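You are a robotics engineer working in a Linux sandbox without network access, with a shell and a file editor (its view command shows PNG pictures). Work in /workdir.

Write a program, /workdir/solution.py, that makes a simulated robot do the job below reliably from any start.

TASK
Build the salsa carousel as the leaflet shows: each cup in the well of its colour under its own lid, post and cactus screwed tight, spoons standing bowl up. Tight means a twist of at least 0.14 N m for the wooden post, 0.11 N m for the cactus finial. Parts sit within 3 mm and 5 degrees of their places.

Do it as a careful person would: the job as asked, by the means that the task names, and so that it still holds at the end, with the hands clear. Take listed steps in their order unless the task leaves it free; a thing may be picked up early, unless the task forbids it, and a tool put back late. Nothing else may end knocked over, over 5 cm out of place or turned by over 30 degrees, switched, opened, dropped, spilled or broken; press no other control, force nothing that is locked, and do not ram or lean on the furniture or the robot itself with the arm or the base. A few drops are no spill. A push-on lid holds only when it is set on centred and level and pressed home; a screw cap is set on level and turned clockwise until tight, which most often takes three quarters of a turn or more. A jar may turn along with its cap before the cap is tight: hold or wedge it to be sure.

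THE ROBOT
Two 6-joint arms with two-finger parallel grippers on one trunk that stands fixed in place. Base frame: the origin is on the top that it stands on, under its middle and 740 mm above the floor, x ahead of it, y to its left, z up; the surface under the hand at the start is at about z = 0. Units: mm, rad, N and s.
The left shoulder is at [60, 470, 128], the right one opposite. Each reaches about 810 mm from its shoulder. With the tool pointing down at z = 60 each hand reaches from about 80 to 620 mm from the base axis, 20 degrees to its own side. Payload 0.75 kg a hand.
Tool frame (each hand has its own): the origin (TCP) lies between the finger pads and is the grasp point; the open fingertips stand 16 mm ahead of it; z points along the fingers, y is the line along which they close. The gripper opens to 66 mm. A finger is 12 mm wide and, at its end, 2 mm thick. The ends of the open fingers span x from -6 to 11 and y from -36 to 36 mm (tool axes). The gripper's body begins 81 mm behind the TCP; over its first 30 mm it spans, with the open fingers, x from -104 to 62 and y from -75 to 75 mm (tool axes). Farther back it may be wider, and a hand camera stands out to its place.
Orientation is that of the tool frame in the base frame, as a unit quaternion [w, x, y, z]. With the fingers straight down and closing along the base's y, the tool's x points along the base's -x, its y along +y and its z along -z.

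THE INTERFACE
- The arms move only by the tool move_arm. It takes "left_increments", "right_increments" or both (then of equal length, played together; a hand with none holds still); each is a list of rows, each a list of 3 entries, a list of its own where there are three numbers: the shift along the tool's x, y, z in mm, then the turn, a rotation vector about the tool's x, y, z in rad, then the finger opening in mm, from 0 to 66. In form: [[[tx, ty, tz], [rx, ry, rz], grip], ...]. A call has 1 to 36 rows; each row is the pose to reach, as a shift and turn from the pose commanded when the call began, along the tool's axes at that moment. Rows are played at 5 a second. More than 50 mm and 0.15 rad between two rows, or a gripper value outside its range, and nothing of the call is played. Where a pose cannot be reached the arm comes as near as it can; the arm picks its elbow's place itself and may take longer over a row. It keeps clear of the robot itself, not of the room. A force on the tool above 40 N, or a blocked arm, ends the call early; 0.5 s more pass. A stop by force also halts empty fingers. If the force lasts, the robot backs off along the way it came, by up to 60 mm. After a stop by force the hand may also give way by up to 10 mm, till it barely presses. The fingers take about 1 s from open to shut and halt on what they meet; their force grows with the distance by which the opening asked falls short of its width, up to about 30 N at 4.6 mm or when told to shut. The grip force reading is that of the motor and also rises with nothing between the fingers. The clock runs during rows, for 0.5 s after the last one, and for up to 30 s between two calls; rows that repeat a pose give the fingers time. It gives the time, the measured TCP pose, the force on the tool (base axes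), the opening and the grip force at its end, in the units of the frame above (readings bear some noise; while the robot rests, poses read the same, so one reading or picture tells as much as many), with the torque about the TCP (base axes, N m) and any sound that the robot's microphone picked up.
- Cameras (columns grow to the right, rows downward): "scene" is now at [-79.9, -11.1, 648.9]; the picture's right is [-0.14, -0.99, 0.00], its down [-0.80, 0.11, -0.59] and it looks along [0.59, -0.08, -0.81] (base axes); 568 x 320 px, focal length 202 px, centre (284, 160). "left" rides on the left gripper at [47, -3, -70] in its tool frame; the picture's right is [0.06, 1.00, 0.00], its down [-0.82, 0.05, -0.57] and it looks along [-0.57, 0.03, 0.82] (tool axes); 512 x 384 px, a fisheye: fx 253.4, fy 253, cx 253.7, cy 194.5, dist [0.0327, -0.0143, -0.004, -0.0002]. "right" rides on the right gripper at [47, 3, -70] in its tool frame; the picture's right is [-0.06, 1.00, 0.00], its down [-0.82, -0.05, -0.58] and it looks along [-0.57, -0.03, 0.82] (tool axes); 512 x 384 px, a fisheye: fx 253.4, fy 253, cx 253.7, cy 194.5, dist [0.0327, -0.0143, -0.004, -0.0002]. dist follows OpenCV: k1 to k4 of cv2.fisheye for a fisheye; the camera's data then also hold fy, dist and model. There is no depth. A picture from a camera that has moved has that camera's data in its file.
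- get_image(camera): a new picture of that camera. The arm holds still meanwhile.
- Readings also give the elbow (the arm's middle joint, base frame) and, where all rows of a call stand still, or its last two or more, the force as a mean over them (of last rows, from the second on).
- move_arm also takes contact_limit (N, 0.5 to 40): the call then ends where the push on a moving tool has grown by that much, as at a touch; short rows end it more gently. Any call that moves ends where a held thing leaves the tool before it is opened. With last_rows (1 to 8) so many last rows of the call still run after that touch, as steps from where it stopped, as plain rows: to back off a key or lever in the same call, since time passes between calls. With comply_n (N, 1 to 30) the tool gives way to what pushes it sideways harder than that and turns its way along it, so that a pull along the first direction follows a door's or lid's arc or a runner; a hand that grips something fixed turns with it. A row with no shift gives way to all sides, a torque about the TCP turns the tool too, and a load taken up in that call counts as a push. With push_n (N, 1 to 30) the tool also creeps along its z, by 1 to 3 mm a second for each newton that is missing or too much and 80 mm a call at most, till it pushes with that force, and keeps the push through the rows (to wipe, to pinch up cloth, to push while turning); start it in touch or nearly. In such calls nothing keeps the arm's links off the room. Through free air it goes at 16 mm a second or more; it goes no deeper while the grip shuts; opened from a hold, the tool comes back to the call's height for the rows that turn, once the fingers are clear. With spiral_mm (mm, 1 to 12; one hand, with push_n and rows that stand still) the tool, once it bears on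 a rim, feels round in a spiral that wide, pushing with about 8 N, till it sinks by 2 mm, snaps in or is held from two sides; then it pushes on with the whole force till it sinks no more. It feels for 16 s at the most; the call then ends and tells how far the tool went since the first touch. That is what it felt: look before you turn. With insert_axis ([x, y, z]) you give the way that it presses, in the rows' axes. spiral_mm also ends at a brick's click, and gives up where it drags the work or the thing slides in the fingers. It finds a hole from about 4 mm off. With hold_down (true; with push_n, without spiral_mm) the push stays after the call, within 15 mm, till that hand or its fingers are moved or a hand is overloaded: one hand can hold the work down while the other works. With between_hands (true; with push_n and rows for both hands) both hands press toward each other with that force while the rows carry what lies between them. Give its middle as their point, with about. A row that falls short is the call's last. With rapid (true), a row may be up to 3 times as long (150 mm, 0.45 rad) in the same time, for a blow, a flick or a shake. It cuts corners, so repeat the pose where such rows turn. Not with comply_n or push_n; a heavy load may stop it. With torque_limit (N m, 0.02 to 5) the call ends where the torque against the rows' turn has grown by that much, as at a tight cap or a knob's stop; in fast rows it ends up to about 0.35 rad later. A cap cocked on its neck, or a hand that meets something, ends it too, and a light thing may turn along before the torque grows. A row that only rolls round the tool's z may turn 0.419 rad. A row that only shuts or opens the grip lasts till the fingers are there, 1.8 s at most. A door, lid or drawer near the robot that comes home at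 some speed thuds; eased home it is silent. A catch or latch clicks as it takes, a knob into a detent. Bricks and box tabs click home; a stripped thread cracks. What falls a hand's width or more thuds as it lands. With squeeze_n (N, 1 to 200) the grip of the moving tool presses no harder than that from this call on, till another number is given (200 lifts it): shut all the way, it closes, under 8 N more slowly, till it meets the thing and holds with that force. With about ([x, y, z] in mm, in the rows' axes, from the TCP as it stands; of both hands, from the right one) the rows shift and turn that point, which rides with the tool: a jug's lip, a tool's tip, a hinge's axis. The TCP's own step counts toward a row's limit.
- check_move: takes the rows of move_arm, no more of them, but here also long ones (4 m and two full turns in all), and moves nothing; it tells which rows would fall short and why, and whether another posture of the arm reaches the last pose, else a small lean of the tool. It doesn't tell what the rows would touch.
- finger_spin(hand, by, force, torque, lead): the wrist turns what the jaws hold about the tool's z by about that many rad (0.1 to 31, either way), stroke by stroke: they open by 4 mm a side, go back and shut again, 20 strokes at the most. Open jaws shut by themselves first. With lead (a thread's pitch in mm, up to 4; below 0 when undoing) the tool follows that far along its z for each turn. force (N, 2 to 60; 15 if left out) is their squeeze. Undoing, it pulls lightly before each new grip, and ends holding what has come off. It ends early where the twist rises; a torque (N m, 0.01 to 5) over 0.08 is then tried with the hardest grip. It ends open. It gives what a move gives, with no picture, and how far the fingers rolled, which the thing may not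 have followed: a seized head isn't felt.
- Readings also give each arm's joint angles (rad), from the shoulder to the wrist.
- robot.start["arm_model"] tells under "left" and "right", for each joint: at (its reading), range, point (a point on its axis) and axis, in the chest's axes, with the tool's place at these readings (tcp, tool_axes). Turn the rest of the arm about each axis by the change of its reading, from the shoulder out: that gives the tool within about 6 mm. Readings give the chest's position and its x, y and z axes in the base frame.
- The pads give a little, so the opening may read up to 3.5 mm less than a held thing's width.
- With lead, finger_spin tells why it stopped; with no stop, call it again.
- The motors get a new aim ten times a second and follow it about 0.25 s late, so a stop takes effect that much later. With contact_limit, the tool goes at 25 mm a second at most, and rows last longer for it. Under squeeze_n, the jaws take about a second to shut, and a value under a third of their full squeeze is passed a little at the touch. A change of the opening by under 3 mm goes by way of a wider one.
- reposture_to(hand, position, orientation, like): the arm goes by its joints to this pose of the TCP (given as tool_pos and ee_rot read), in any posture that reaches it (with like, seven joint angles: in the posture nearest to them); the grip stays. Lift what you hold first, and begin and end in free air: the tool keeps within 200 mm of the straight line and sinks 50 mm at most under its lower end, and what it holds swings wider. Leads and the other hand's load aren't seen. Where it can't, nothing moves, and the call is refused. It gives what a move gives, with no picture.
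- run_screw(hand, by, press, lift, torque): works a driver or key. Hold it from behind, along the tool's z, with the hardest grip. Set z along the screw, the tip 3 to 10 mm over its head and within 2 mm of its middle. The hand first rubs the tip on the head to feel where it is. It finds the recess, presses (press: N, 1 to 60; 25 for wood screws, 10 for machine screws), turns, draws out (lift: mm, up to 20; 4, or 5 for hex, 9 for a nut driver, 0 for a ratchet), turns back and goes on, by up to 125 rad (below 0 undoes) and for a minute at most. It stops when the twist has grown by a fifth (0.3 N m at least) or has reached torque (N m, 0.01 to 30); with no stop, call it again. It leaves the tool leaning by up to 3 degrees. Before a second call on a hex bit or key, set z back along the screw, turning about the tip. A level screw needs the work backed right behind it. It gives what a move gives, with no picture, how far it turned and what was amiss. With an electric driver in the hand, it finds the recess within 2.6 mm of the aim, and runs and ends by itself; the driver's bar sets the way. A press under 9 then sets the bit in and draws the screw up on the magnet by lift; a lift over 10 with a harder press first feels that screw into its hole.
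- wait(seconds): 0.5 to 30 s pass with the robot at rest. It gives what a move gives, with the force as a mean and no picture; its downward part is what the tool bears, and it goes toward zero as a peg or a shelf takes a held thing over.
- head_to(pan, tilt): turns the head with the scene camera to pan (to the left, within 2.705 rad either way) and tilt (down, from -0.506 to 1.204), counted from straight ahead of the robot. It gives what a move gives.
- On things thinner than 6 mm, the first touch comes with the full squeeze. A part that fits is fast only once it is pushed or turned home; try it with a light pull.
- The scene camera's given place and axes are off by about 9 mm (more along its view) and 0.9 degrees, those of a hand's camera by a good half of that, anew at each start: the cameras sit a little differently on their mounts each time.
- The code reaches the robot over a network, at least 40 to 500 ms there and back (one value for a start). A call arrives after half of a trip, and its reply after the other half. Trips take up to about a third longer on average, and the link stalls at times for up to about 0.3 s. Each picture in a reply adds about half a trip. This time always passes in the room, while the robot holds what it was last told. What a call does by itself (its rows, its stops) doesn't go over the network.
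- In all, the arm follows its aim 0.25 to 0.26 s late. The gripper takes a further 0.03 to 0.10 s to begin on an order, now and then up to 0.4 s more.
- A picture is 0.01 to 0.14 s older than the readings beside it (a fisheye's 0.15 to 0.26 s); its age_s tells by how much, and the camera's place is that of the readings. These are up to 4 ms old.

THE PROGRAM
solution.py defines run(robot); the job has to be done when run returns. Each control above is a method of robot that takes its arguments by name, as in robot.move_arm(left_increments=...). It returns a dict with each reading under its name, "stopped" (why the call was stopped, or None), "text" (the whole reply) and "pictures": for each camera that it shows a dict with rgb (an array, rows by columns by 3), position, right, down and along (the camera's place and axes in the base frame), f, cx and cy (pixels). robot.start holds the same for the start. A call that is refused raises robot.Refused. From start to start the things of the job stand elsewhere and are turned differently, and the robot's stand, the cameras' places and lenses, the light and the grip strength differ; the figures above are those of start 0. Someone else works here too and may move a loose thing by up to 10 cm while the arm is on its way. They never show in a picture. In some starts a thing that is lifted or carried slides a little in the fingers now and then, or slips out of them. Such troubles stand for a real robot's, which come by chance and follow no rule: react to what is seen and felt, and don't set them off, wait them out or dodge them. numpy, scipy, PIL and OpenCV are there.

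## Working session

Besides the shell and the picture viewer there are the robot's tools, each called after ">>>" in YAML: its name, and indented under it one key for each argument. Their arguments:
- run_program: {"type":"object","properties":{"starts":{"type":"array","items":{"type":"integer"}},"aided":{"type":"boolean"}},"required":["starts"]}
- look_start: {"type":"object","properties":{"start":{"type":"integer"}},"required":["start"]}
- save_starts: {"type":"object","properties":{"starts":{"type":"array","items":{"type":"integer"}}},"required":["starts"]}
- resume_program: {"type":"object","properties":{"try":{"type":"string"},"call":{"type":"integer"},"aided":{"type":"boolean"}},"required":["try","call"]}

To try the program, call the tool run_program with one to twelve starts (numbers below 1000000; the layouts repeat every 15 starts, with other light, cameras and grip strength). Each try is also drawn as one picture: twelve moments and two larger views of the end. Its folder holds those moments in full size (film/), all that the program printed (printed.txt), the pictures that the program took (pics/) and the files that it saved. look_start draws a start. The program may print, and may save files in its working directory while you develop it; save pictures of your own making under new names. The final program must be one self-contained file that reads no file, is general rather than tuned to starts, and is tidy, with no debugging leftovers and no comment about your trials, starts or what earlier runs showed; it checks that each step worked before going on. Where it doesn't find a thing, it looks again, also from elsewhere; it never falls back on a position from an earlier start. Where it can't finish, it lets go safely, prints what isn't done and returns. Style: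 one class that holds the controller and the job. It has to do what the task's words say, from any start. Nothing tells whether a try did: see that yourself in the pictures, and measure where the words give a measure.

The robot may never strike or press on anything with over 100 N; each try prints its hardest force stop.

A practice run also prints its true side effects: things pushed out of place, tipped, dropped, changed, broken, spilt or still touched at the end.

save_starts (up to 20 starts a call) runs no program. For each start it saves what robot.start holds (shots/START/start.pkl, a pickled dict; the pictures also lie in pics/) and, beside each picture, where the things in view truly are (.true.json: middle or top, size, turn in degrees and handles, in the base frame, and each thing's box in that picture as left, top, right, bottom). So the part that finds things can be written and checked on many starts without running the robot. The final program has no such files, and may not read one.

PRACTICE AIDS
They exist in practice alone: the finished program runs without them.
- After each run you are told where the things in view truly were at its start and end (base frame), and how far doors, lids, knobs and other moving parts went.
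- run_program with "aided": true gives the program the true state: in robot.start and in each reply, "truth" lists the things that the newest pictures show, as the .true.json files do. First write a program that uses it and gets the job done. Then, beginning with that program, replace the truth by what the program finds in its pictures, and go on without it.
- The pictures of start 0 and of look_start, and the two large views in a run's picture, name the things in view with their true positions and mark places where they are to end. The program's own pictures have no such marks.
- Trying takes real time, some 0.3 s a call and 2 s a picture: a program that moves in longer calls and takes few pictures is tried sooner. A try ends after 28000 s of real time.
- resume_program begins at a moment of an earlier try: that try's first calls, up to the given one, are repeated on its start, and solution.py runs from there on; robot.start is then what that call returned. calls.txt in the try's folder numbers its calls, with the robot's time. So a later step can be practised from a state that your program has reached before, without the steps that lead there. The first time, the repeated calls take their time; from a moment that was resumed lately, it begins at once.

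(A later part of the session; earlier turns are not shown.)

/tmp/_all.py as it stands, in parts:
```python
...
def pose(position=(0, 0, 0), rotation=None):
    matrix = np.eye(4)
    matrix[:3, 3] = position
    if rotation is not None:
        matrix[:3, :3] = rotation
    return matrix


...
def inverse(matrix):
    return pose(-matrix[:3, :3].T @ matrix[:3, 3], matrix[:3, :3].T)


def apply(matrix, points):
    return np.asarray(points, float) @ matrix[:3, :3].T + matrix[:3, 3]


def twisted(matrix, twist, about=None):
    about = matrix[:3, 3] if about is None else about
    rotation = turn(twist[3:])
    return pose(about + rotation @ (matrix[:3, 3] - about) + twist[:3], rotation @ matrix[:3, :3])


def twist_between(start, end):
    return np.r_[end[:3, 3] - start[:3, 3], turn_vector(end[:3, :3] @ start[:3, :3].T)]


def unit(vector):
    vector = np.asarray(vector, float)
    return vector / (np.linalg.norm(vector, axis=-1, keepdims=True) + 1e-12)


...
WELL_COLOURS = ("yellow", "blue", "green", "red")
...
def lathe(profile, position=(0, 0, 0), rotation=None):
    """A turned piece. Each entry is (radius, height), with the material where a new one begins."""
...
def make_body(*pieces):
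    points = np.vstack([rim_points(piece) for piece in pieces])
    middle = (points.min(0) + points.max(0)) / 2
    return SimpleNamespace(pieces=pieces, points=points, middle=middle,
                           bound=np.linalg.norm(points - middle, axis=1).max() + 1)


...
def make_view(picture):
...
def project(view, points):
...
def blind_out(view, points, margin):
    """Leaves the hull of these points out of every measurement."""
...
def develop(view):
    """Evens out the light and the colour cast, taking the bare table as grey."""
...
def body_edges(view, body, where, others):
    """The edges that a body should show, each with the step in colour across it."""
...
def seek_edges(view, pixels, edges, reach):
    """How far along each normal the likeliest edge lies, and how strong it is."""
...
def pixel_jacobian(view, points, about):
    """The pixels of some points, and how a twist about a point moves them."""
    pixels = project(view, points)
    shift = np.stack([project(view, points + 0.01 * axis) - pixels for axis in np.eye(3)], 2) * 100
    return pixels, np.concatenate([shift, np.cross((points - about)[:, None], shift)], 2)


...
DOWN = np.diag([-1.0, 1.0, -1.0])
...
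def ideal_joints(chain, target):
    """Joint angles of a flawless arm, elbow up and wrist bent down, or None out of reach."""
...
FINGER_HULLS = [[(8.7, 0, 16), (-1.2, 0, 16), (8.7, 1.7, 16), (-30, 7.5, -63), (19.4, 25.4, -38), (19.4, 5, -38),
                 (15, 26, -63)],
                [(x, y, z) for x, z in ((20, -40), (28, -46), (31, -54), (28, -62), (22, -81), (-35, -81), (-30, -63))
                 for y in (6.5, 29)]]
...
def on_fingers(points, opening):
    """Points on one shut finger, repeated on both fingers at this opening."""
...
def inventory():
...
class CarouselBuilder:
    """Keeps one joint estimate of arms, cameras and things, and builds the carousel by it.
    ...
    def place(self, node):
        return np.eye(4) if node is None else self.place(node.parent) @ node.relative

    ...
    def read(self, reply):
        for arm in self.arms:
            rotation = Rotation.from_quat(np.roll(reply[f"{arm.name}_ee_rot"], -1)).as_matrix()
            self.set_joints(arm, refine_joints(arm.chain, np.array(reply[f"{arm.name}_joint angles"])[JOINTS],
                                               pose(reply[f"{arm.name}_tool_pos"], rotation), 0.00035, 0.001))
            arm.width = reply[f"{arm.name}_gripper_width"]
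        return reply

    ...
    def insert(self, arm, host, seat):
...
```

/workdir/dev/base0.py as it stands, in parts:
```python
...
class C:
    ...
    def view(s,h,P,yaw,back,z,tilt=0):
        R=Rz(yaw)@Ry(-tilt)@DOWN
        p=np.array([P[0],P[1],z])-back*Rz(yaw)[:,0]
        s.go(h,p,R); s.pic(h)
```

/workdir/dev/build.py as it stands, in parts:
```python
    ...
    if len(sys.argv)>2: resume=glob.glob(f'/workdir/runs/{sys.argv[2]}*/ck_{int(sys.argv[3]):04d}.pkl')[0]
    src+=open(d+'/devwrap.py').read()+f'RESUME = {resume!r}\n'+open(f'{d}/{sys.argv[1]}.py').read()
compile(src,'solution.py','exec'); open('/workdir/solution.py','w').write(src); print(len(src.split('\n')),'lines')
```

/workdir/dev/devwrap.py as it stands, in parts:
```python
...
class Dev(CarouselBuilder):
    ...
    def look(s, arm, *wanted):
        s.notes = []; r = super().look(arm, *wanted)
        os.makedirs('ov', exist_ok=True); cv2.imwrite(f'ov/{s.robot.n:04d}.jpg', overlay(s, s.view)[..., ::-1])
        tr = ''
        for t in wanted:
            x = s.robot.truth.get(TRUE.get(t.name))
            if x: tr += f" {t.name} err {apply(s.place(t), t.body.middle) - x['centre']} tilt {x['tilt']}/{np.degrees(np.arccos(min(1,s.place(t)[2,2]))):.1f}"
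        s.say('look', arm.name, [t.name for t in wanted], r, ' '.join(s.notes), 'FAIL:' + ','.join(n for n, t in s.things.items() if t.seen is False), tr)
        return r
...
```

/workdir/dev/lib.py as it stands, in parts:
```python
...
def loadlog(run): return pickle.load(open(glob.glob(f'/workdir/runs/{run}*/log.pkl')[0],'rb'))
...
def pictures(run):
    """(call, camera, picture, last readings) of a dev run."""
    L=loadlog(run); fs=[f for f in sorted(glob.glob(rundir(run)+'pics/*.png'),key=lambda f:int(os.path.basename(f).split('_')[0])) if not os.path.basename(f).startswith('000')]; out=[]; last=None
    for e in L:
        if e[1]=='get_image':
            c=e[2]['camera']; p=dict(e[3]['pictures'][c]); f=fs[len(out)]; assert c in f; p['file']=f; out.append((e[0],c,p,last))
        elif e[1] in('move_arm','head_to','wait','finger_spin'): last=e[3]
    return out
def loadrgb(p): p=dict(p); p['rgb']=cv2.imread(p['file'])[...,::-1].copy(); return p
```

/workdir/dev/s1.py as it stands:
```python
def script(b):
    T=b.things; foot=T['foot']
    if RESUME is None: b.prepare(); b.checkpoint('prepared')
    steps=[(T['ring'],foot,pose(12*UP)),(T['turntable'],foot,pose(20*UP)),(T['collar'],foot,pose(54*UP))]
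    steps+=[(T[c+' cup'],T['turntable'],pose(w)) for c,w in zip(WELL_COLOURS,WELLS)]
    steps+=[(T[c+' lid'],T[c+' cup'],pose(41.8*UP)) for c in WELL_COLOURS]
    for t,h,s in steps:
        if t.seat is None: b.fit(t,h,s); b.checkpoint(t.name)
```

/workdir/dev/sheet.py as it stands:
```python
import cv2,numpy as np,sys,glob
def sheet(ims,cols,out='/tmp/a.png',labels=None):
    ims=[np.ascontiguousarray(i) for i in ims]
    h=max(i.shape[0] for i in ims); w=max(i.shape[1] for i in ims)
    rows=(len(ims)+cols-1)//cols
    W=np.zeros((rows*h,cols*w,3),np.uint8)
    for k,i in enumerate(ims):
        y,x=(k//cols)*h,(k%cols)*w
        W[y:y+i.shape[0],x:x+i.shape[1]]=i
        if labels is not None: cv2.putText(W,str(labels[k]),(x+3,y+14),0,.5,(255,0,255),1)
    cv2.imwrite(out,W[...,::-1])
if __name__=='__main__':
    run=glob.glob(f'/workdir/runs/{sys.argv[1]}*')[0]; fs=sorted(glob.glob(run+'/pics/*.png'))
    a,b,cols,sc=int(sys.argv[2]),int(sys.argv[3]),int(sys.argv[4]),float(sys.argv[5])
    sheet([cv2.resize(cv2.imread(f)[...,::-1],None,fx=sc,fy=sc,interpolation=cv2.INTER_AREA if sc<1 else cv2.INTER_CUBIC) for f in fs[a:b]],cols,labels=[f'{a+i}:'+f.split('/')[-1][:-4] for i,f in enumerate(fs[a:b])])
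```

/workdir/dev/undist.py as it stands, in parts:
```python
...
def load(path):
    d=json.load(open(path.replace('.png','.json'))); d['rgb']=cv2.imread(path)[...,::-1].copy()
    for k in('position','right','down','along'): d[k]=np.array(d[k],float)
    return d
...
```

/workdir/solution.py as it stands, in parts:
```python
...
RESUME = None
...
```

```bash
cd /workdir && python3 -c "
import json
d=json.load(open('shots/1/pics/000_scene.true.json'))
for t in (d['things'] if isinstance(d,dict) else d): print(t)
" | cut -c1-260; cat dev/t_survey.py
```

```text
{'name': 'carousel foot', 'centre': [331.0, 73.0, 39.0], 'size': [140.0, 140.0, 77.0], 'yaw': 169.0, 'tilt': 0, 'foot_top_z': [0.0, 77.0], 'box': [254, 125, 290, 156]}
{'name': 'glide ring', 'centre': [339.0, 501.0, 4.0], 'size': [54.0, 54.0, 8.0], 'yaw': 4.0, 'tilt': 0, 'foot_top_z': [0.0, 8.0], 'box': [157, 127, 172, 140]}
{'name': 'brass collar', 'centre': [147.0, 114.0, 4.0], 'size': [28.0, 28.0, 8.0], 'yaw': 0.0, 'tilt': 0, 'foot_top_z': [0.0, 8.0], 'box': [251, 180, 260, 189]}
{'name': 'wooden turntable', 'centre': [284.0, 300.0, 17.0], 'size': [210.0, 210.0, 34.0], 'yaw': -76.0, 'tilt': 0, 'foot_top_z': [0.0, 34.0], 'box': [182, 123, 240, 174]}
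{'name': 'red salsa cup', 'centre': [272.0, -307.0, 23.0], 'size': [56.0, 55.0, 46.0], 'yaw': -168.0, 'tilt': 0, 'foot_top_z': [0.0, 46.0], 'box': [367, 146, 387, 164]}
{'name': 'red cup lid', 'centre': [333.0, -187.0, 14.0], 'size': [56.0, 56.0, 28.0], 'yaw': 33.0, 'tilt': 0, 'foot_top_z': [0.0, 28.0], 'box': [333, 136, 347, 149]}
{'name': 'yellow salsa cup', 'centre': [139.0, -59.0, 23.0], 'size': [56.0, 55.0, 46.0], 'yaw': -171.0, 'tilt': 0, 'foot_top_z': [0.0, 46.0], 'box': [298, 177, 316, 196]}
{'name': 'yellow cup lid', 'centre': [263.0, -458.0, 14.0], 'size': [56.0, 56.0, 28.0], 'yaw': -168.0, 'tilt': 0, 'foot_top_z': [0.0, 28.0], 'box': [408, 155, 425, 169]}
{'name': 'blue salsa cup', 'centre': [168.0, -364.0, 23.0], 'size': [56.0, 55.0, 46.0], 'yaw': 0.0, 'tilt': 0, 'foot_top_z': [0.0, 46.0], 'box': [388, 173, 411, 192]}
{'name': 'blue cup lid', 'centre': [312.0, -63.0, 14.0], 'size': [56.0, 56.0, 28.0], 'yaw': -102.0, 'tilt': 0, 'foot_top_z': [0.0, 28.0], 'box': [300, 139, 315, 152]}
{'name': 'green salsa cup', 'centre': [34.0, -228.0, 23.0], 'size': [56.0, 55.0, 46.0], 'yaw': -99.0, 'tilt': 0, 'foot_top_z': [0.0, 46.0], 'box': [352, 212, 375, 233]}
{'name': 'green cup lid', 'centre': [373.0, -401.0, 14.0], 'size': [56.0, 56.0, 28.0], 'yaw': 157.0, 'tilt': 0, 'foot_top_z': [0.0, 28.0], 'box': [387, 130, 402, 142]}
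{'name': 'salsa spoon', 'centre': [426.0, -91.0, 66.0], 'size': [23.0, 11.0, 117.0], 'yaw': -80.0, 'tilt': 0, 'foot_top_z': [8.0, 125.0], 'box': [314, 101, 321, 119]}
{'name': 'salsa spoon', 'centre': [435.0, -140.0, 66.0], 'size': [23.0, 11.0, 117.0], 'yaw': -80.0, 'tilt': 0, 'foot_top_z': [8.0, 125.0], 'box': [326, 100, 334, 118]}
{'name': 'salsa spoon', 'centre': [443.0, -189.0, 66.0], 'size': [23.0, 11.0, 117.0], 'yaw': -80.0, 'tilt': 0, 'foot_top_z': [8.0, 125.0], 'box': [338, 99, 348, 117]}
{'name': 'salsa spoon', 'centre': [452.0, -238.0, 66.0], 'size': [23.0, 11.0, 117.0], 'yaw': -80.0, 'tilt': 0, 'foot_top_z': [8.0, 125.0], 'box': [350, 99, 362, 116]}
from lib import *
class Fake:
    def __init__(s,L): s.start=L[0][1]; s.pics={e[1]:e for e in L if e[0]=='pic'}
    def head_to(s,**k): return s.pics['scene'][3]
    def get_image(s,camera): return {'pictures':{camera:s.pics[camera][2]}}
ims=[]
for s in map(int,sys.argv[1:]):
    f=Fake(loadlog(f'007_start{s}')); b=CarouselBuilder(f); t0=time.time(); b.survey()
    e=f.pics['scene'][4]; T={t['name']:t for t in (e['things'] if isinstance(e,dict) else e)}
    def errs(): return ' '.join(f"{n.replace(' ','')[:2]+n[-3:]}:{getattr(t,'score',0):.2f}"+(f"/{np.linalg.norm(b.place(t)[:2,3]-T[TRUE[n]]['centre'][:2]):.0f}" if TRUE.get(n) in T else '')+'+'*t.confirmed if t.found else n+':MISSING' for n,t in b.things.items() if t not in b.spoons)
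    print(s,b.sides,round(time.time()-t0,1),errs()); ims.append(overlay(b,b.photograph(),1.15))
    for a in b.arms:
        b.look(a); ims.append(overlay(b,b.view,1)); print('  ',a.name,a.finger_views,twist_between(a.mount,a.camera.relative)*[1,1,1,57,57,57],{n:t.seen for n,t in b.things.items() if getattr(t,'seen',None) is not None})
    print('   ',errs())
sheet(ims,3)
```

```bash
cd /workdir && python3 -c "
import sys; sys.path.insert(0,'dev')
from sheet import *
fs=['runs/009_start1/ov/%04d.jpg'%n for n in (43,191,207,219)]
sheet([cv2.imread(f)[...,::-1] for f in fs],2,labels=[43,191,207,219])"
```

```text
(no output)
```

View /tmp/a.png

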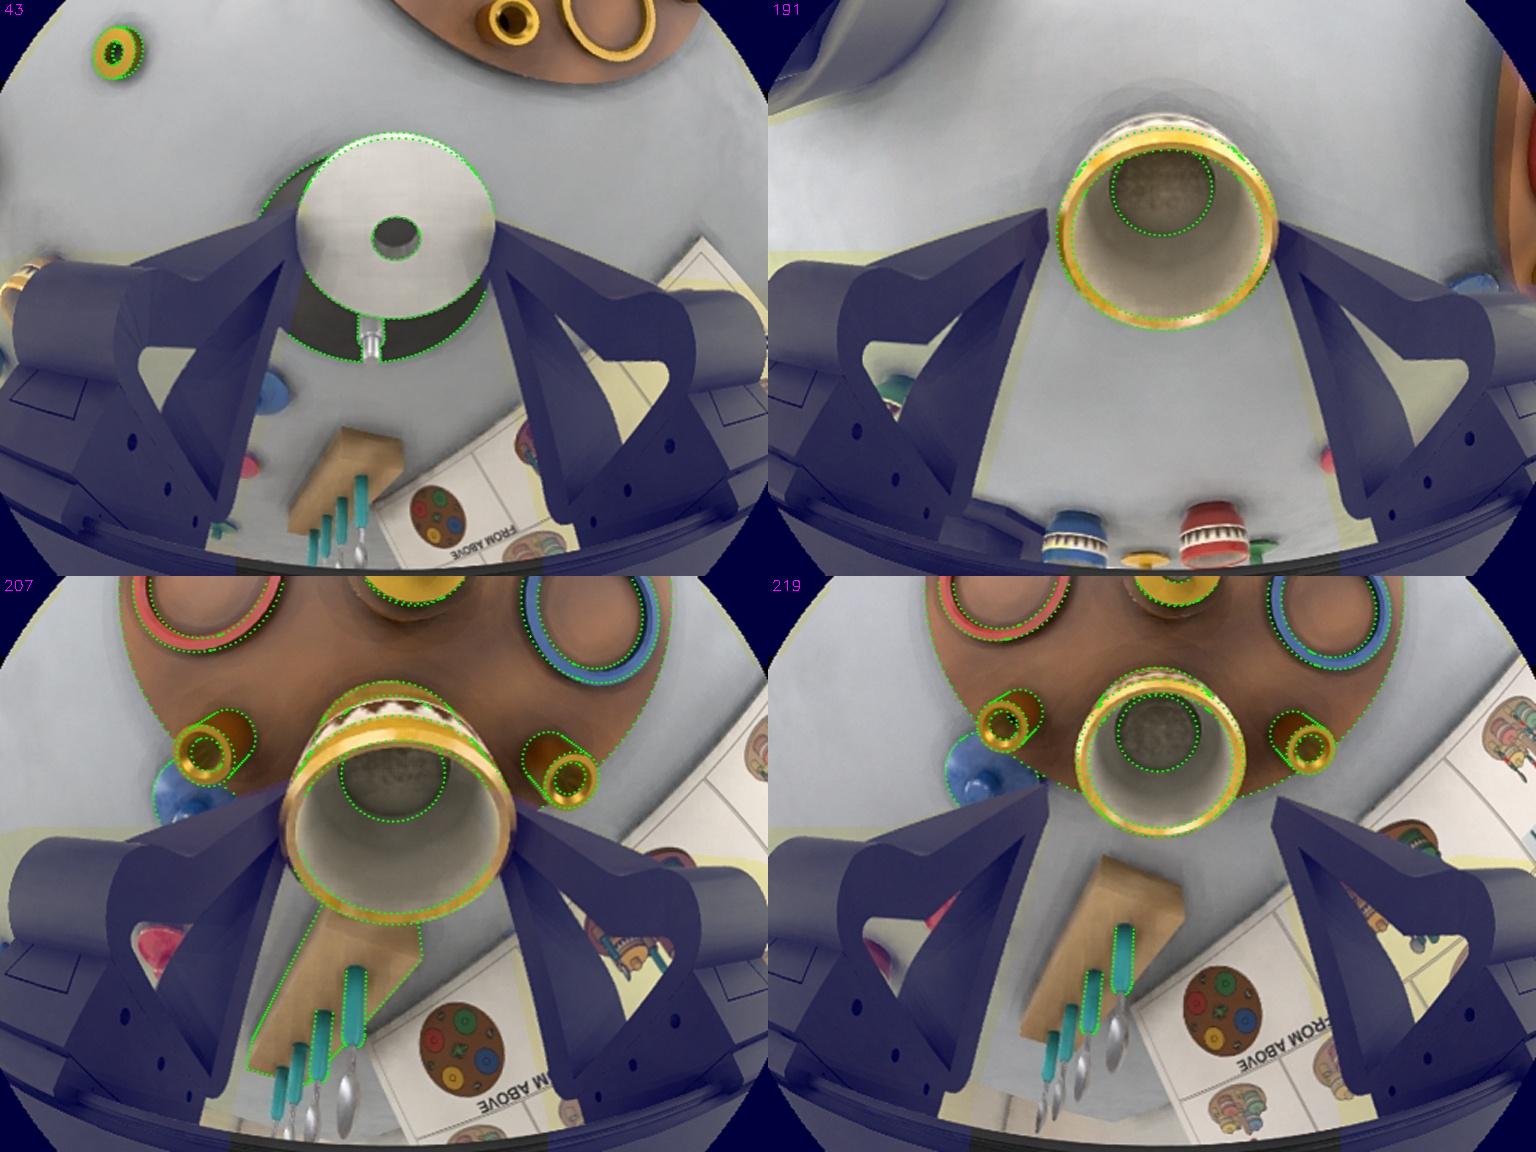

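```bash
cd /workdir/dev && cat > /tmp/v.py <<'E'
import sys; sys.path.insert(0,'/workdir/dev')
from lib import *
P={n:p for n,c,p,l in pictures('009')}
def crop(n,x0,y0,x1,y1,z): return cv2.resize(loadrgb(P[n])['rgb'][y0:y1,x0:x1],None,fx=z,fy=z,interpolation=cv2.INTER_CUBIC)
sheet([crop(207,175,60,355,240,4),crop(191,175,60,355,240,4),crop(191,170,315,350,384,4),crop(43,190,185,310,254,6)],2)
E
python3 /tmp/v.py
```

```text
(no output)
```

View /tmp/a.png

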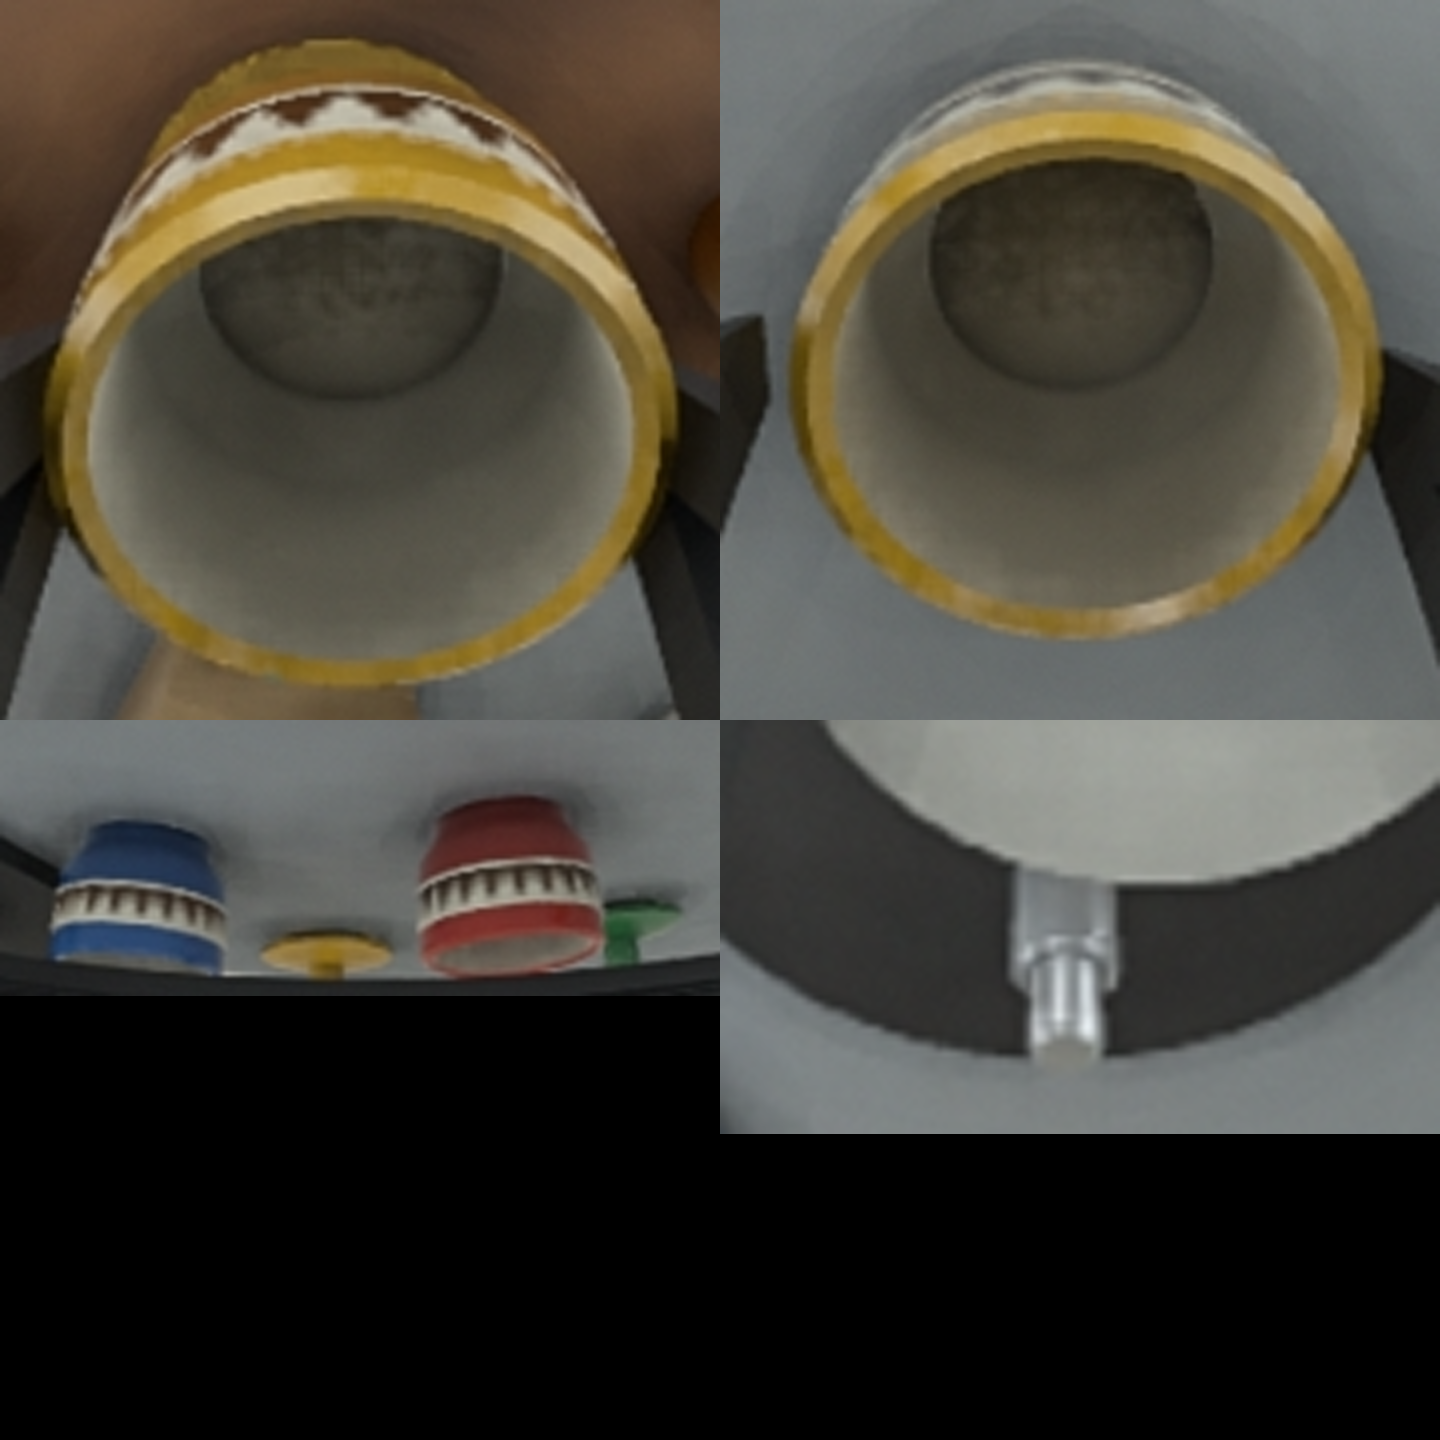

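```bash
cd /workdir/dev && python3 - <<'E'
s=open('devwrap.py').read()
s=s.replace("""        tr = ''
        for t in wanted:""","""        s.robot.log.append((s.robot.n, 'look', arm.name, dict(tool=arm.relative, width=arm.width, camera=s.place(arm.camera), held=arm.held and arm.held.name, things={n: (s.place(t), t.seen) for n, t in s.things.items() if t.found})))
        tr = ''
        for t in wanted:""")
open('devwrap.py','w').write(s)
E
cat > t_replay.py <<'E'
from lib import *
import pickle
run=sys.argv[1]; L=[e for e in loadlog(run) if e[1] not in('play','look')]; P={n:p for n,c,p,l in pictures(run)}
st=pickle.load(open('/workdir/shots/1/start.pkl','rb'))
class Fake:
    start=st; Refused=KeyError; i=0
    def __getattr__(s,name):
        def call(**k):
            e=L[Fake.i]; Fake.i+=1; assert e[1]==name,(e[0],e[1],name); r=dict(e[3])
            if name=='get_image': r['pictures']={k['camera']:loadrgb(P[e[0]])}
            return r
        return call
os.makedirs('/tmp/rp',exist_ok=True); os.chdir('/tmp/rp')
exec(open(_d+'/devwrap.py').read() if False else open('/workdir/dev/devwrap.py').read()); RESUME=None
exec(open('/workdir/dev/s1.py').read())
globals()['run'](Fake())
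E
time python3 t_replay.py 009 | tail -5; grep -E "LOWERED|CONFIRM" /tmp/rp/dev.txt
```

```text
  File "<string>", line 8, in script
  File "/tmp/_all.py", line 1352, in fit
    raise RuntimeError(f"no grasp takes the {thing.name} to its place")
RuntimeError: no grasp takes the blue cup to its place

[71] LOWERED ring [0.6 0.7 1. ] 0.8
[75] CONFIRM ring True
[117] LOWERED turntable [0.7 0.4 0.9] 0.7
[121] CONFIRM turntable True
[170] LOWERED collar [ 0.7 -1.2  0.4] 0.5
[174] CONFIRM collar True
[215] LOWERED yellow cup [ 1.1 -1.  -2.3] 0.2
[219] CONFIRM yellow cup True
real	0m46.957s
user	0m46.539s
sys	0m0.371s
```

```bash
cd /workdir/dev && cp /tmp/rp/log.pkl ../runs/009_start1/log.pkl && cat > shape.py <<'E'
"""Refines the outline of a body's turned pieces over logged looks."""
from lib import *
def looks(run):
    P={n:p for n,c,p,l in pictures(run)}
    return [(e[0],P[e[0]],e[3]) for e in loadlog(run) if e[1]=='look' and e[0] in P]
BODY={d['name']:d['body'] for d in inventory()}
def mkview(p,d):
    v=make_view(loadrgb(p)); v.pose=d['camera']
    for hull in FINGER_HULLS:
        for f in on_fingers(hull,d['width']): blind_out(v,apply(d['tool'],f),3)
    develop(v); return v
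def collect(runs,match,maxd=220,mind=0):
    out=[]
    for run in runs:
        for n,p,d in looks(run):
            v=None
            for name,(w,seen) in d['things'].items():
                dist=np.linalg.norm(apply(w,BODY[name].middle)-d['camera'][:3,3])
                if match in name and seen and mind<dist<maxd:
                    v=v or mkview(p,d); out.append(SimpleNamespace(run=run,n=n,name=name,view=v,pose=w,first=w,held=d['held']==name,dist=dist,others=[(BODY[k],x[0]) for k,x in d['things'].items() if k!=name]))
    return out
def refine(obs,bodies,free,rounds=6,sig=1.5):
    """free: list of groups; a group is a list of (piece, vertex, axis) that move together."""
    theta=np.zeros(len(free))
    for it in range(rounds):
        H=np.eye(len(free))/sig**2; g=-theta/sig**2; keep=[]; sh=[]
        for o in obs:
            body=bodies(o.name); e=body_edges(o.view,body,o.pose,o.others)
            if len(e.points)<20: continue
            px,J=pixel_jacobian(o.view,apply(o.pose,e.points),o.pose[:3,3]); J=np.einsum('na,nak->nk',e.normals,J)
            reach=4 if it<3 else 2.5
            off,st=seek_edges(o.view,px,e,reach); sc=reach/3
            w=np.clip(st/3-1,0,1)/(1+(off/sc)**2)/4; o.share=np.mean((st>4.5)&(abs(off)<1.2)); sh.append(o.share)
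            K=np.zeros((len(px),len(free)))
            for pi,piece in enumerate(body.pieces):
                if piece.outline is None: continue
                loc=apply(inverse(piece.pose),e.points); rz=np.c_[np.hypot(loc[:,0],loc[:,1]),loc[:,2]]; out=unit(loc*[1,1,0]); Rm=(o.pose@piece.pose)[:3,:3]
                dirs=[(J[:,:3]*(out@Rm.T)).sum(1),J[:,:3]@Rm[:,2]]; done=np.zeros(len(px),bool)
                for k,(a,b) in enumerate(zip(piece.outline[:-1],piece.outline[1:])):
                    t=np.clip((rz-a)@(b-a)/((b-a)@(b-a)),0,1); on=(np.linalg.norm(a+t[:,None]*(b-a)-rz,axis=1)<1e-3)&~done; done|=on
                    for f,grp in enumerate(free):
                        for (p_,v_,ax) in grp:
                            if p_==pi and v_ in(k,k+1): K[on,f]+=(dirs[ax]*(t if v_==k+1 else 1-t))[on]
            pr=np.diag(1/np.array([1.5,1.5,1.0,.03,.03,.03] if o.held else [1.,1.,.6,.008,.008,.03])**2)
            A=J.T@(J*w[:,None])+pr; B=J.T@(K*w[:,None]); a=J.T@(w*off)-pr@twist_between(o.first,o.pose)
            H+=K.T@(K*w[:,None])-B.T@np.linalg.solve(A,B); g+=K.T@(w*off)-B.T@np.linalg.solve(A,a); keep.append((o,A,B,a))
        step=np.linalg.solve(H,g) if it else 0*g; theta+=step
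        for o,A,B,a in keep: o.pose=twisted(o.pose,np.linalg.solve(A,a-B@step))
        for body in {id(bodies(o.name)):bodies(o.name) for o in obs}.values():
            for f,grp in enumerate(free):
                for p_,v_,ax in grp: body.pieces[p_].outline[v_,ax]+=step[f]
            for piece in body.pieces:
                if piece.outline is not None: piece.half=abs(piece.outline).max(0)[[0,0,1]]
        print(it,'share',round(np.mean(sh),3),theta)
    print('sigma',np.sqrt(np.linalg.inv(H).diagonal()))
    for piece in body.pieces:
        if piece.outline is not None: print([(round(float(r),2),round(float(z+piece.pose[2,3]),2)) for r,z in piece.outline])
    print([(o.n,round(o.dist),round(o.share,2),round(np.linalg.norm((o.pose-o.first)[:3,3]),1)) for o in obs if hasattr(o,'share')])
def show(obs,bodies,cols=3,size=480):
    ims=[]
    for o in obs:
        body=bodies(o.name); e=body_edges(o.view,body,o.pose,o.others); px=project(o.view,apply(o.pose,e.points)); al=project(o.view,apply(o.pose,body.points))
        c=(al.min(0)+al.max(0))/2; z=size/(np.ptp(al,axis=0).max()*1.2); M=np.array([[z,0,size/2-z*c[0]],[0,z,size/2-z*c[1]]])
        im=cv2.warpAffine(np.clip(o.view.rgb,0,255).astype(np.uint8),M,(size,size),flags=cv2.INTER_CUBIC)
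        for u in px: cv2.circle(im,tuple(((M@np.r_[u,1])*16).astype(int).tolist()),14,(255,0,255),-1,cv2.LINE_AA,4)
        ims.append(im)
    sheet(ims,cols,labels=[f'{o.run}:{o.n}' for o in obs])
E
cat > /tmp/c.py <<'E'
import sys; sys.path.insert(0,'/workdir/dev')
from shape import *
def cup(colour):
    return make_body(lathe([(0, 0, colour), (21.5, 0), (21.5, 5), (25.7, 12), (27.5, 21, "mixed"), (27.6, 28, "cream"),
                            (27.6, 37, colour), (27.8, 44), (26.2, 46), (24, 46, "glaze"), (23, 25),
                            (17, 5, "shade"), (0, 5)]))
B={c+' cup':cup(c) for c in WELL_COLOURS}
obs=collect(['009'],'cup',260)
refine(obs,B.get,[[(0,1,0),(0,2,0)],[(0,3,0)],[(0,4,0)],[(0,6,1)],[(0,7,0)],[(0,7,1)],[(0,8,0)],[(0,9,0)],[(0,9,1)],[(0,11,0)],[(0,11,1),(0,12,1)]],8)
show([o for o in obs if o.n in(176,191,207,219,19,23)][:6],B.get)
E
python3 /tmp/c.py
```

```text
0 share 0.626 [0. 0. 0. 0. 0. 0. 0. 0. 0. 0. 0.]
1 share 0.657 [ 0.15 -0.16  0.32  0.51  0.22  0.42  0.41 -0.06 -0.69  0.91 -1.08]
2 share 0.863 [ 0.27  0.31  0.6   0.34  0.36  0.21  0.33 -0.05 -0.95  1.45 -2.23]
3 share 0.899 [ 0.31  0.38  0.59  0.2   0.39  0.12  0.24 -0.03 -1.06  1.57 -2.54]
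4 share 0.9 [ 0.3   0.4   0.58  0.17  0.41  0.05  0.18 -0.03 -1.11  1.59 -2.58]
5 share 0.898 [ 0.3   0.4   0.59  0.18  0.43  0.    0.13 -0.01 -1.15  1.6  -2.59]
6 share 0.897 [ 0.28  0.38  0.57  0.18  0.45 -0.04  0.1  -0.   -1.19  1.6  -2.6 ]
7 share 0.896 [ 0.3   0.39  0.58  0.19  0.46 -0.07  0.06  0.01 -1.22  1.59 -2.6 ]
sigma [0.54 0.64 1.01 0.36 0.08 0.23 0.23 0.07 0.22 0.12 0.55]
[(0.0, 0.0), (21.8, 0.0), (21.8, 5.0), (26.09, 12.0), (28.08, 21.0), (27.6, 28.0), (27.6, 37.19), (28.26, 43.93), (26.26, 46.0), (24.01, 44.78), (23.0, 25.0), (18.59, 2.4), (0.0, 2.4)]
[(19, 231, np.float64(0.8), np.float64(0.4)), (21, 217, np.float64(0.99), np.float64(0.3)), (23, 223, np.float64(0.84), np.float64(0.3)), (129, 256, np.float64(0.98), np.float64(0.3)), (135, 243, np.float64(0.97), np.float64(0.3)), (141, 244, np.float64(0.97), np.float64(0.3)), (176, 168, np.float64(0.99), np.float64(0.5)), (179, 135, np.float64(0.95), np.float64(0.4)), (185, 110, np.float64(0.92), np.float64(0.5)), (191, 115, np.float64(0.93), np.float64(0.4)), (197, 111, np.float64(0.9), np.float64(0.5)), (199, 111, np.float64(0.69), np.float64(1.6)), (201, 110, np.float64(0.76), np.float64(1.9)), (207, 110, np.float64(0.81), np.float64(2.5)), (213, 109, np.float64(0.86), np.float64(2.4)), (219, 149, np.float64(0.99), np.float64(1.1))]
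```

View /tmp/a.png

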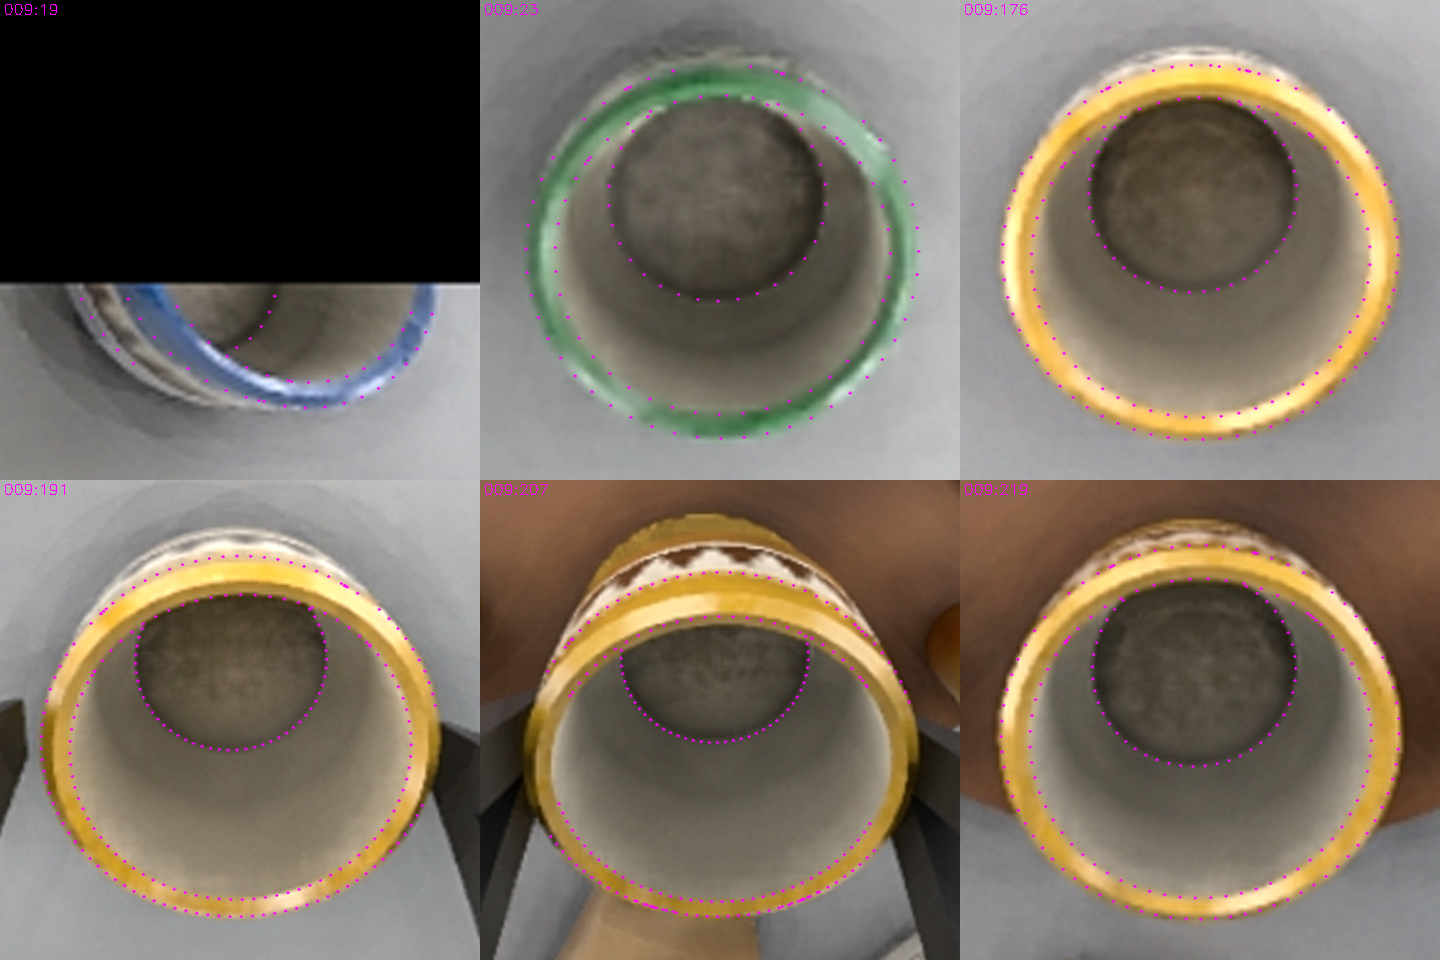

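```bash
cd /workdir/dev && cat > /tmp/c.py <<'E'
import sys; sys.path.insert(0,'/workdir/dev')
from shape import *
F=make_body(lathe([(0, 0, "iron"), (70, 0), (70, 7), (30, 14), (6, 14)]), lathe([(6, 14, "steel"), (6, 63), (4, 64), (4, 77), (0, 77)]))
obs=collect(['009'],'foot',300); print('foot')
refine(obs,lambda n:F,[[(0,1,0),(0,2,0)],[(0,2,1)],[(0,3,1),(0,4,1),(1,0,1)],[(1,0,0),(1,1,0),(0,4,0)],[(1,1,1),(1,2,1)],[(1,2,0),(1,3,0)],[(1,3,1),(1,4,1)]],6)
o1=[o for o in obs if o.n in(43,51,75,146,174,121)]
obs=collect(['009'],'ring',250); print('ring'); refine(obs,BODY.get,[[(0,1,0),(0,2,0)],[(0,0,0),(0,3,0),(0,4,0)],[(0,2,1),(0,3,1)]],5); o2=[o for o in obs if o.n in(38,51)]
obs=collect(['009'],'collar',250); print('collar'); refine(obs,BODY.get,[[(0,1,0),(0,2,0)],[(0,0,0),(0,3,0),(0,4,0)],[(0,2,1),(0,3,1)]],5); o2+=[o for o in obs if o.n in(141,154,174)]
obs=collect(['009'],'post',300); print('post'); refine(obs,BODY.get,[[(0,2,0),(0,3,0),(0,4,0)],[(0,3,1)],[(0,4,1),(0,5,1),(1,0,1)],[(1,1,1),(1,2,1)],[(1,0,0),(1,1,0),(0,5,0)]],5); o2+=obs[:1]
show(o1+o2,lambda n:F if n=='foot' else BODY[n],4,380)
E
python3 /tmp/c.py | grep -v "^[0-3] share" | sed 's/np.float64//g'
```

```text
foot
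4 share 0.976 [-0.01  0.23 -0.   -0.08  0.24 -0.08 -1.13]
5 share 0.976 [-0.01  0.22 -0.   -0.08  0.23 -0.08 -1.12]
sigma [0.36 0.88 1.5  0.13 1.01 0.2  0.77]
[(0.0, 0.0), (69.99, 0.0), (69.99, 7.22), (30.0, 14.0), (5.92, 14.0)]
[(5.92, 14.0), (5.92, 63.23), (3.92, 64.23), (3.92, 75.88), (0.0, 75.88)]
[(43, 190, (1.0), (0.1)), (45, 159, (1.0), (0.1)), (51, 149, (0.97), (0.2)), (57, 148, (0.99), (0.2)), (63, 149, (0.99), (0.1)), (75, 126, (0.94), (0.1)), (121, 153, (0.96), (0.2)), (146, 185, (0.96), (0.2)), (174, 168, (0.65), (0.5))]
ring
4 share 0.757 [ 0.2   0.08 -0.55]
sigma [0.12 0.06 0.39]
[(6.48, 0.0), (27.2, 0.0), (27.2, 7.45), (6.48, 7.45), (6.48, 0.0)]
[(30, 162, (0.73), (0.2)), (36, 126, (0.72), (0.2)), (38, 106, (0.7), (0.3)), (41, 105, (0.66), (0.2)), (43, 105, (0.67), (0.2)), (45, 105, (0.78), (0.3)), (51, 105, (0.78), (0.3)), (57, 105, (0.78), (0.3)), (63, 105, (0.78), (0.3)), (75, 146, (0.95), (0.1))]
collar
4 share 0.809 [-0.12  0.08 -0.18]
sigma [0.07 0.06 0.17]
[(6.48, 0.0), (13.88, 0.0), (13.88, 7.82), (6.48, 7.82), (6.48, 0.0)]
[(43, 229, (0.88), (0.1)), (123, 165, (0.87), (0.1)), (129, 130, (0.87), (0.1)), (135, 106, (0.74), (0.1)), (141, 107, (0.78), (0.1)), (144, 108, (0.82), (0.3)), (146, 108, (0.63), (0.1)), (148, 108, (0.81), (0.1)), (154, 108, (0.83), (0.1)), (160, 108, (0.85), (0.1)), (166, 108, (0.84), (0.2)), (174, 151, (0.86), (0.1)), (201, 109, (0.76), (0.2)), (207, 110, (0.81), (0.1)), (213, 106, (0.79), (0.1)), (219, 138, (0.79), (0.3))]
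post
4 share 0.867 [ 0.11 -0.05 -0.24  0.26 -0.23]
sigma [0.35 1.47 0.97 1.43 0.22]
[(4.0, 8.0), (4.0, 0.0), (11.61, 0.0), (11.61, 11.95), (11.61, 74.26), (2.67, 74.26)]
[(2.67, 74.26), (2.67, 83.26), (0.0, 83.26)]
[(28, 231, (0.89), (0.2)), (30, 233, (0.88), (0.4)), (36, 216, (0.83), (0.2))]
```

View /tmp/a.png

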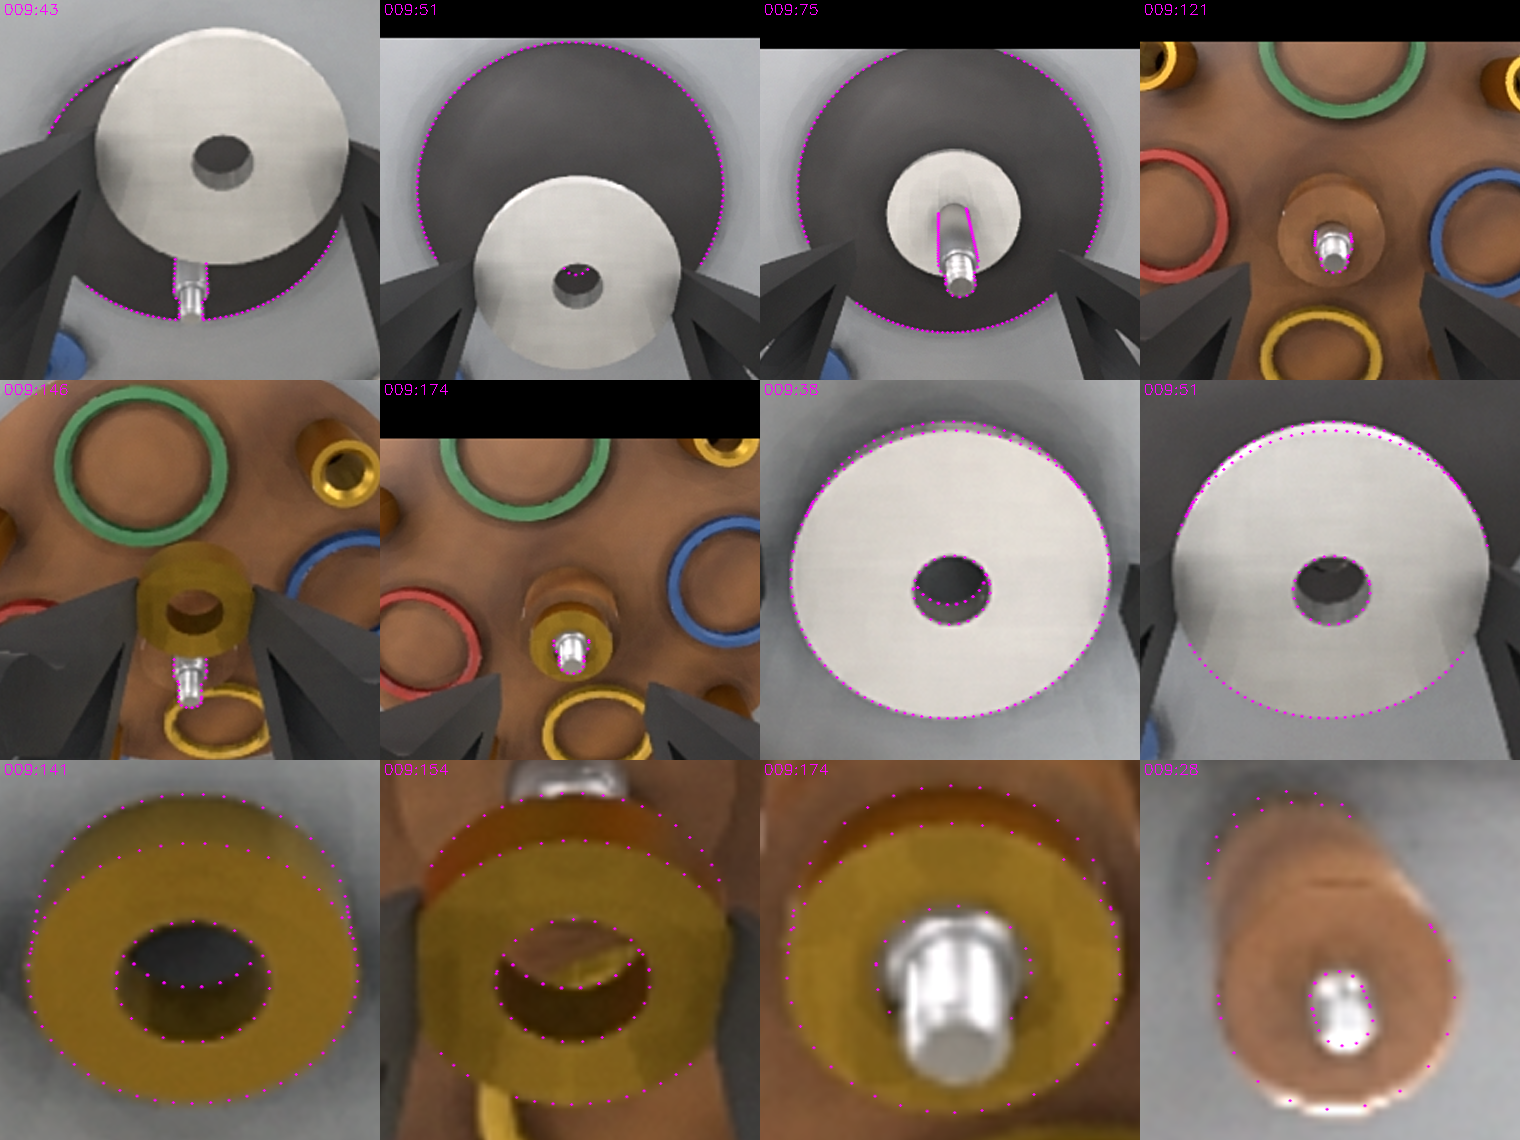

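```bash
cd /workdir && cat > /tmp/c.py <<'E'
import sys; sys.path.insert(0,'/workdir/dev')
from lib import *
st=pickle.load(open('/workdir/shots/1/start.pkl','rb')); b=CarouselBuilder(SimpleNamespace(start=st)); c=b.arms[0].chain
print(c.points,c.axes,c.tool,c.limits,sep='\n')
for z in (60,105,135,158,200):
    out=[]
    for lim in (0.5,0.36,0.25,0):
        r=max(r for r in range(300,700) if (j:=ideal_joints(c,pose((60+r,470,z),DOWN))) is not None and j[2]>lim); out.append(r)
    print(z,out,ideal_joints(c,pose((60+out[-1],470,z),DOWN)))
seen=set()
for f in glob.glob('/workdir/runs/*/log.pkl'):
    for e in pickle.load(open(f,'rb')):
        for x in e:
            if isinstance(x,dict) and 'text' in x:
                for l in x['text'].split('\n'):
                    if not l.startswith(('t:','left_','right_','chest','head')) and l[:25] not in seen and len(l)>3: seen.add(l[:25]); print(f[14:26],x.get('stopped'),'|',l[:330])
E
python3 /tmp/c.py | head -70
```

```text
[[ 60.   469.9   80.2 ]
 [ 60.   469.9  128.2 ]
 [119.47 469.91 428.27]
 [119.5  469.93 628.33]
 [119.46 469.92 728.29]
 [119.44 469.92 833.11]]
[[ 0.  0. -1.]
 [ 0.  1.  0.]
 [ 0.  1.  0.]
 [ 0.  0. -1.]
 [ 0.  1.  0.]
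 [ 0.  0. -1.]]
[[  1.     0.    -0.   119.33]
 [ -0.     1.    -0.   469.94]
 [  0.     0.     1.   928.02]
 [  0.     0.     0.     1.  ]]
[[-3.05  3.05]
 [-1.82  1.22]
 [ 0.03  3.11]
 [-3.05  3.05]
 [-1.83  2.2 ]
 [-3.05  3.05]]
60 [584, 589, 591, 591] [-0.    1.12  0.27 -0.    1.75 -0.  ]
105 [572, 577, 579, 579] [-0.    1.04  0.28 -0.    1.82 -0.  ]
135 [562, 567, 569, 569] [-0.    0.98  0.28 -0.    1.88 -0.  ]
158 [553, 558, 560, 560] [-0.    0.94  0.29 -0.    1.91 -0.  ]
200 [533, 539, 541, 541] [-0.    0.87  0.28 -0.    1.99 -0.  ]
007_start27/ None | left joints allow a turn about the tool's z of: [2.967, -2.967]
007_start27/ None | right joints allow a turn about the tool's z of: [2.967, -2.967]
005_start1/l None | left hand out of reach, approached as far as the arm can: row 1 (row 1: the arm would meet the robot's body; short by 4.0 mm and 0.035 rad)
009_start1/l None | taken
```

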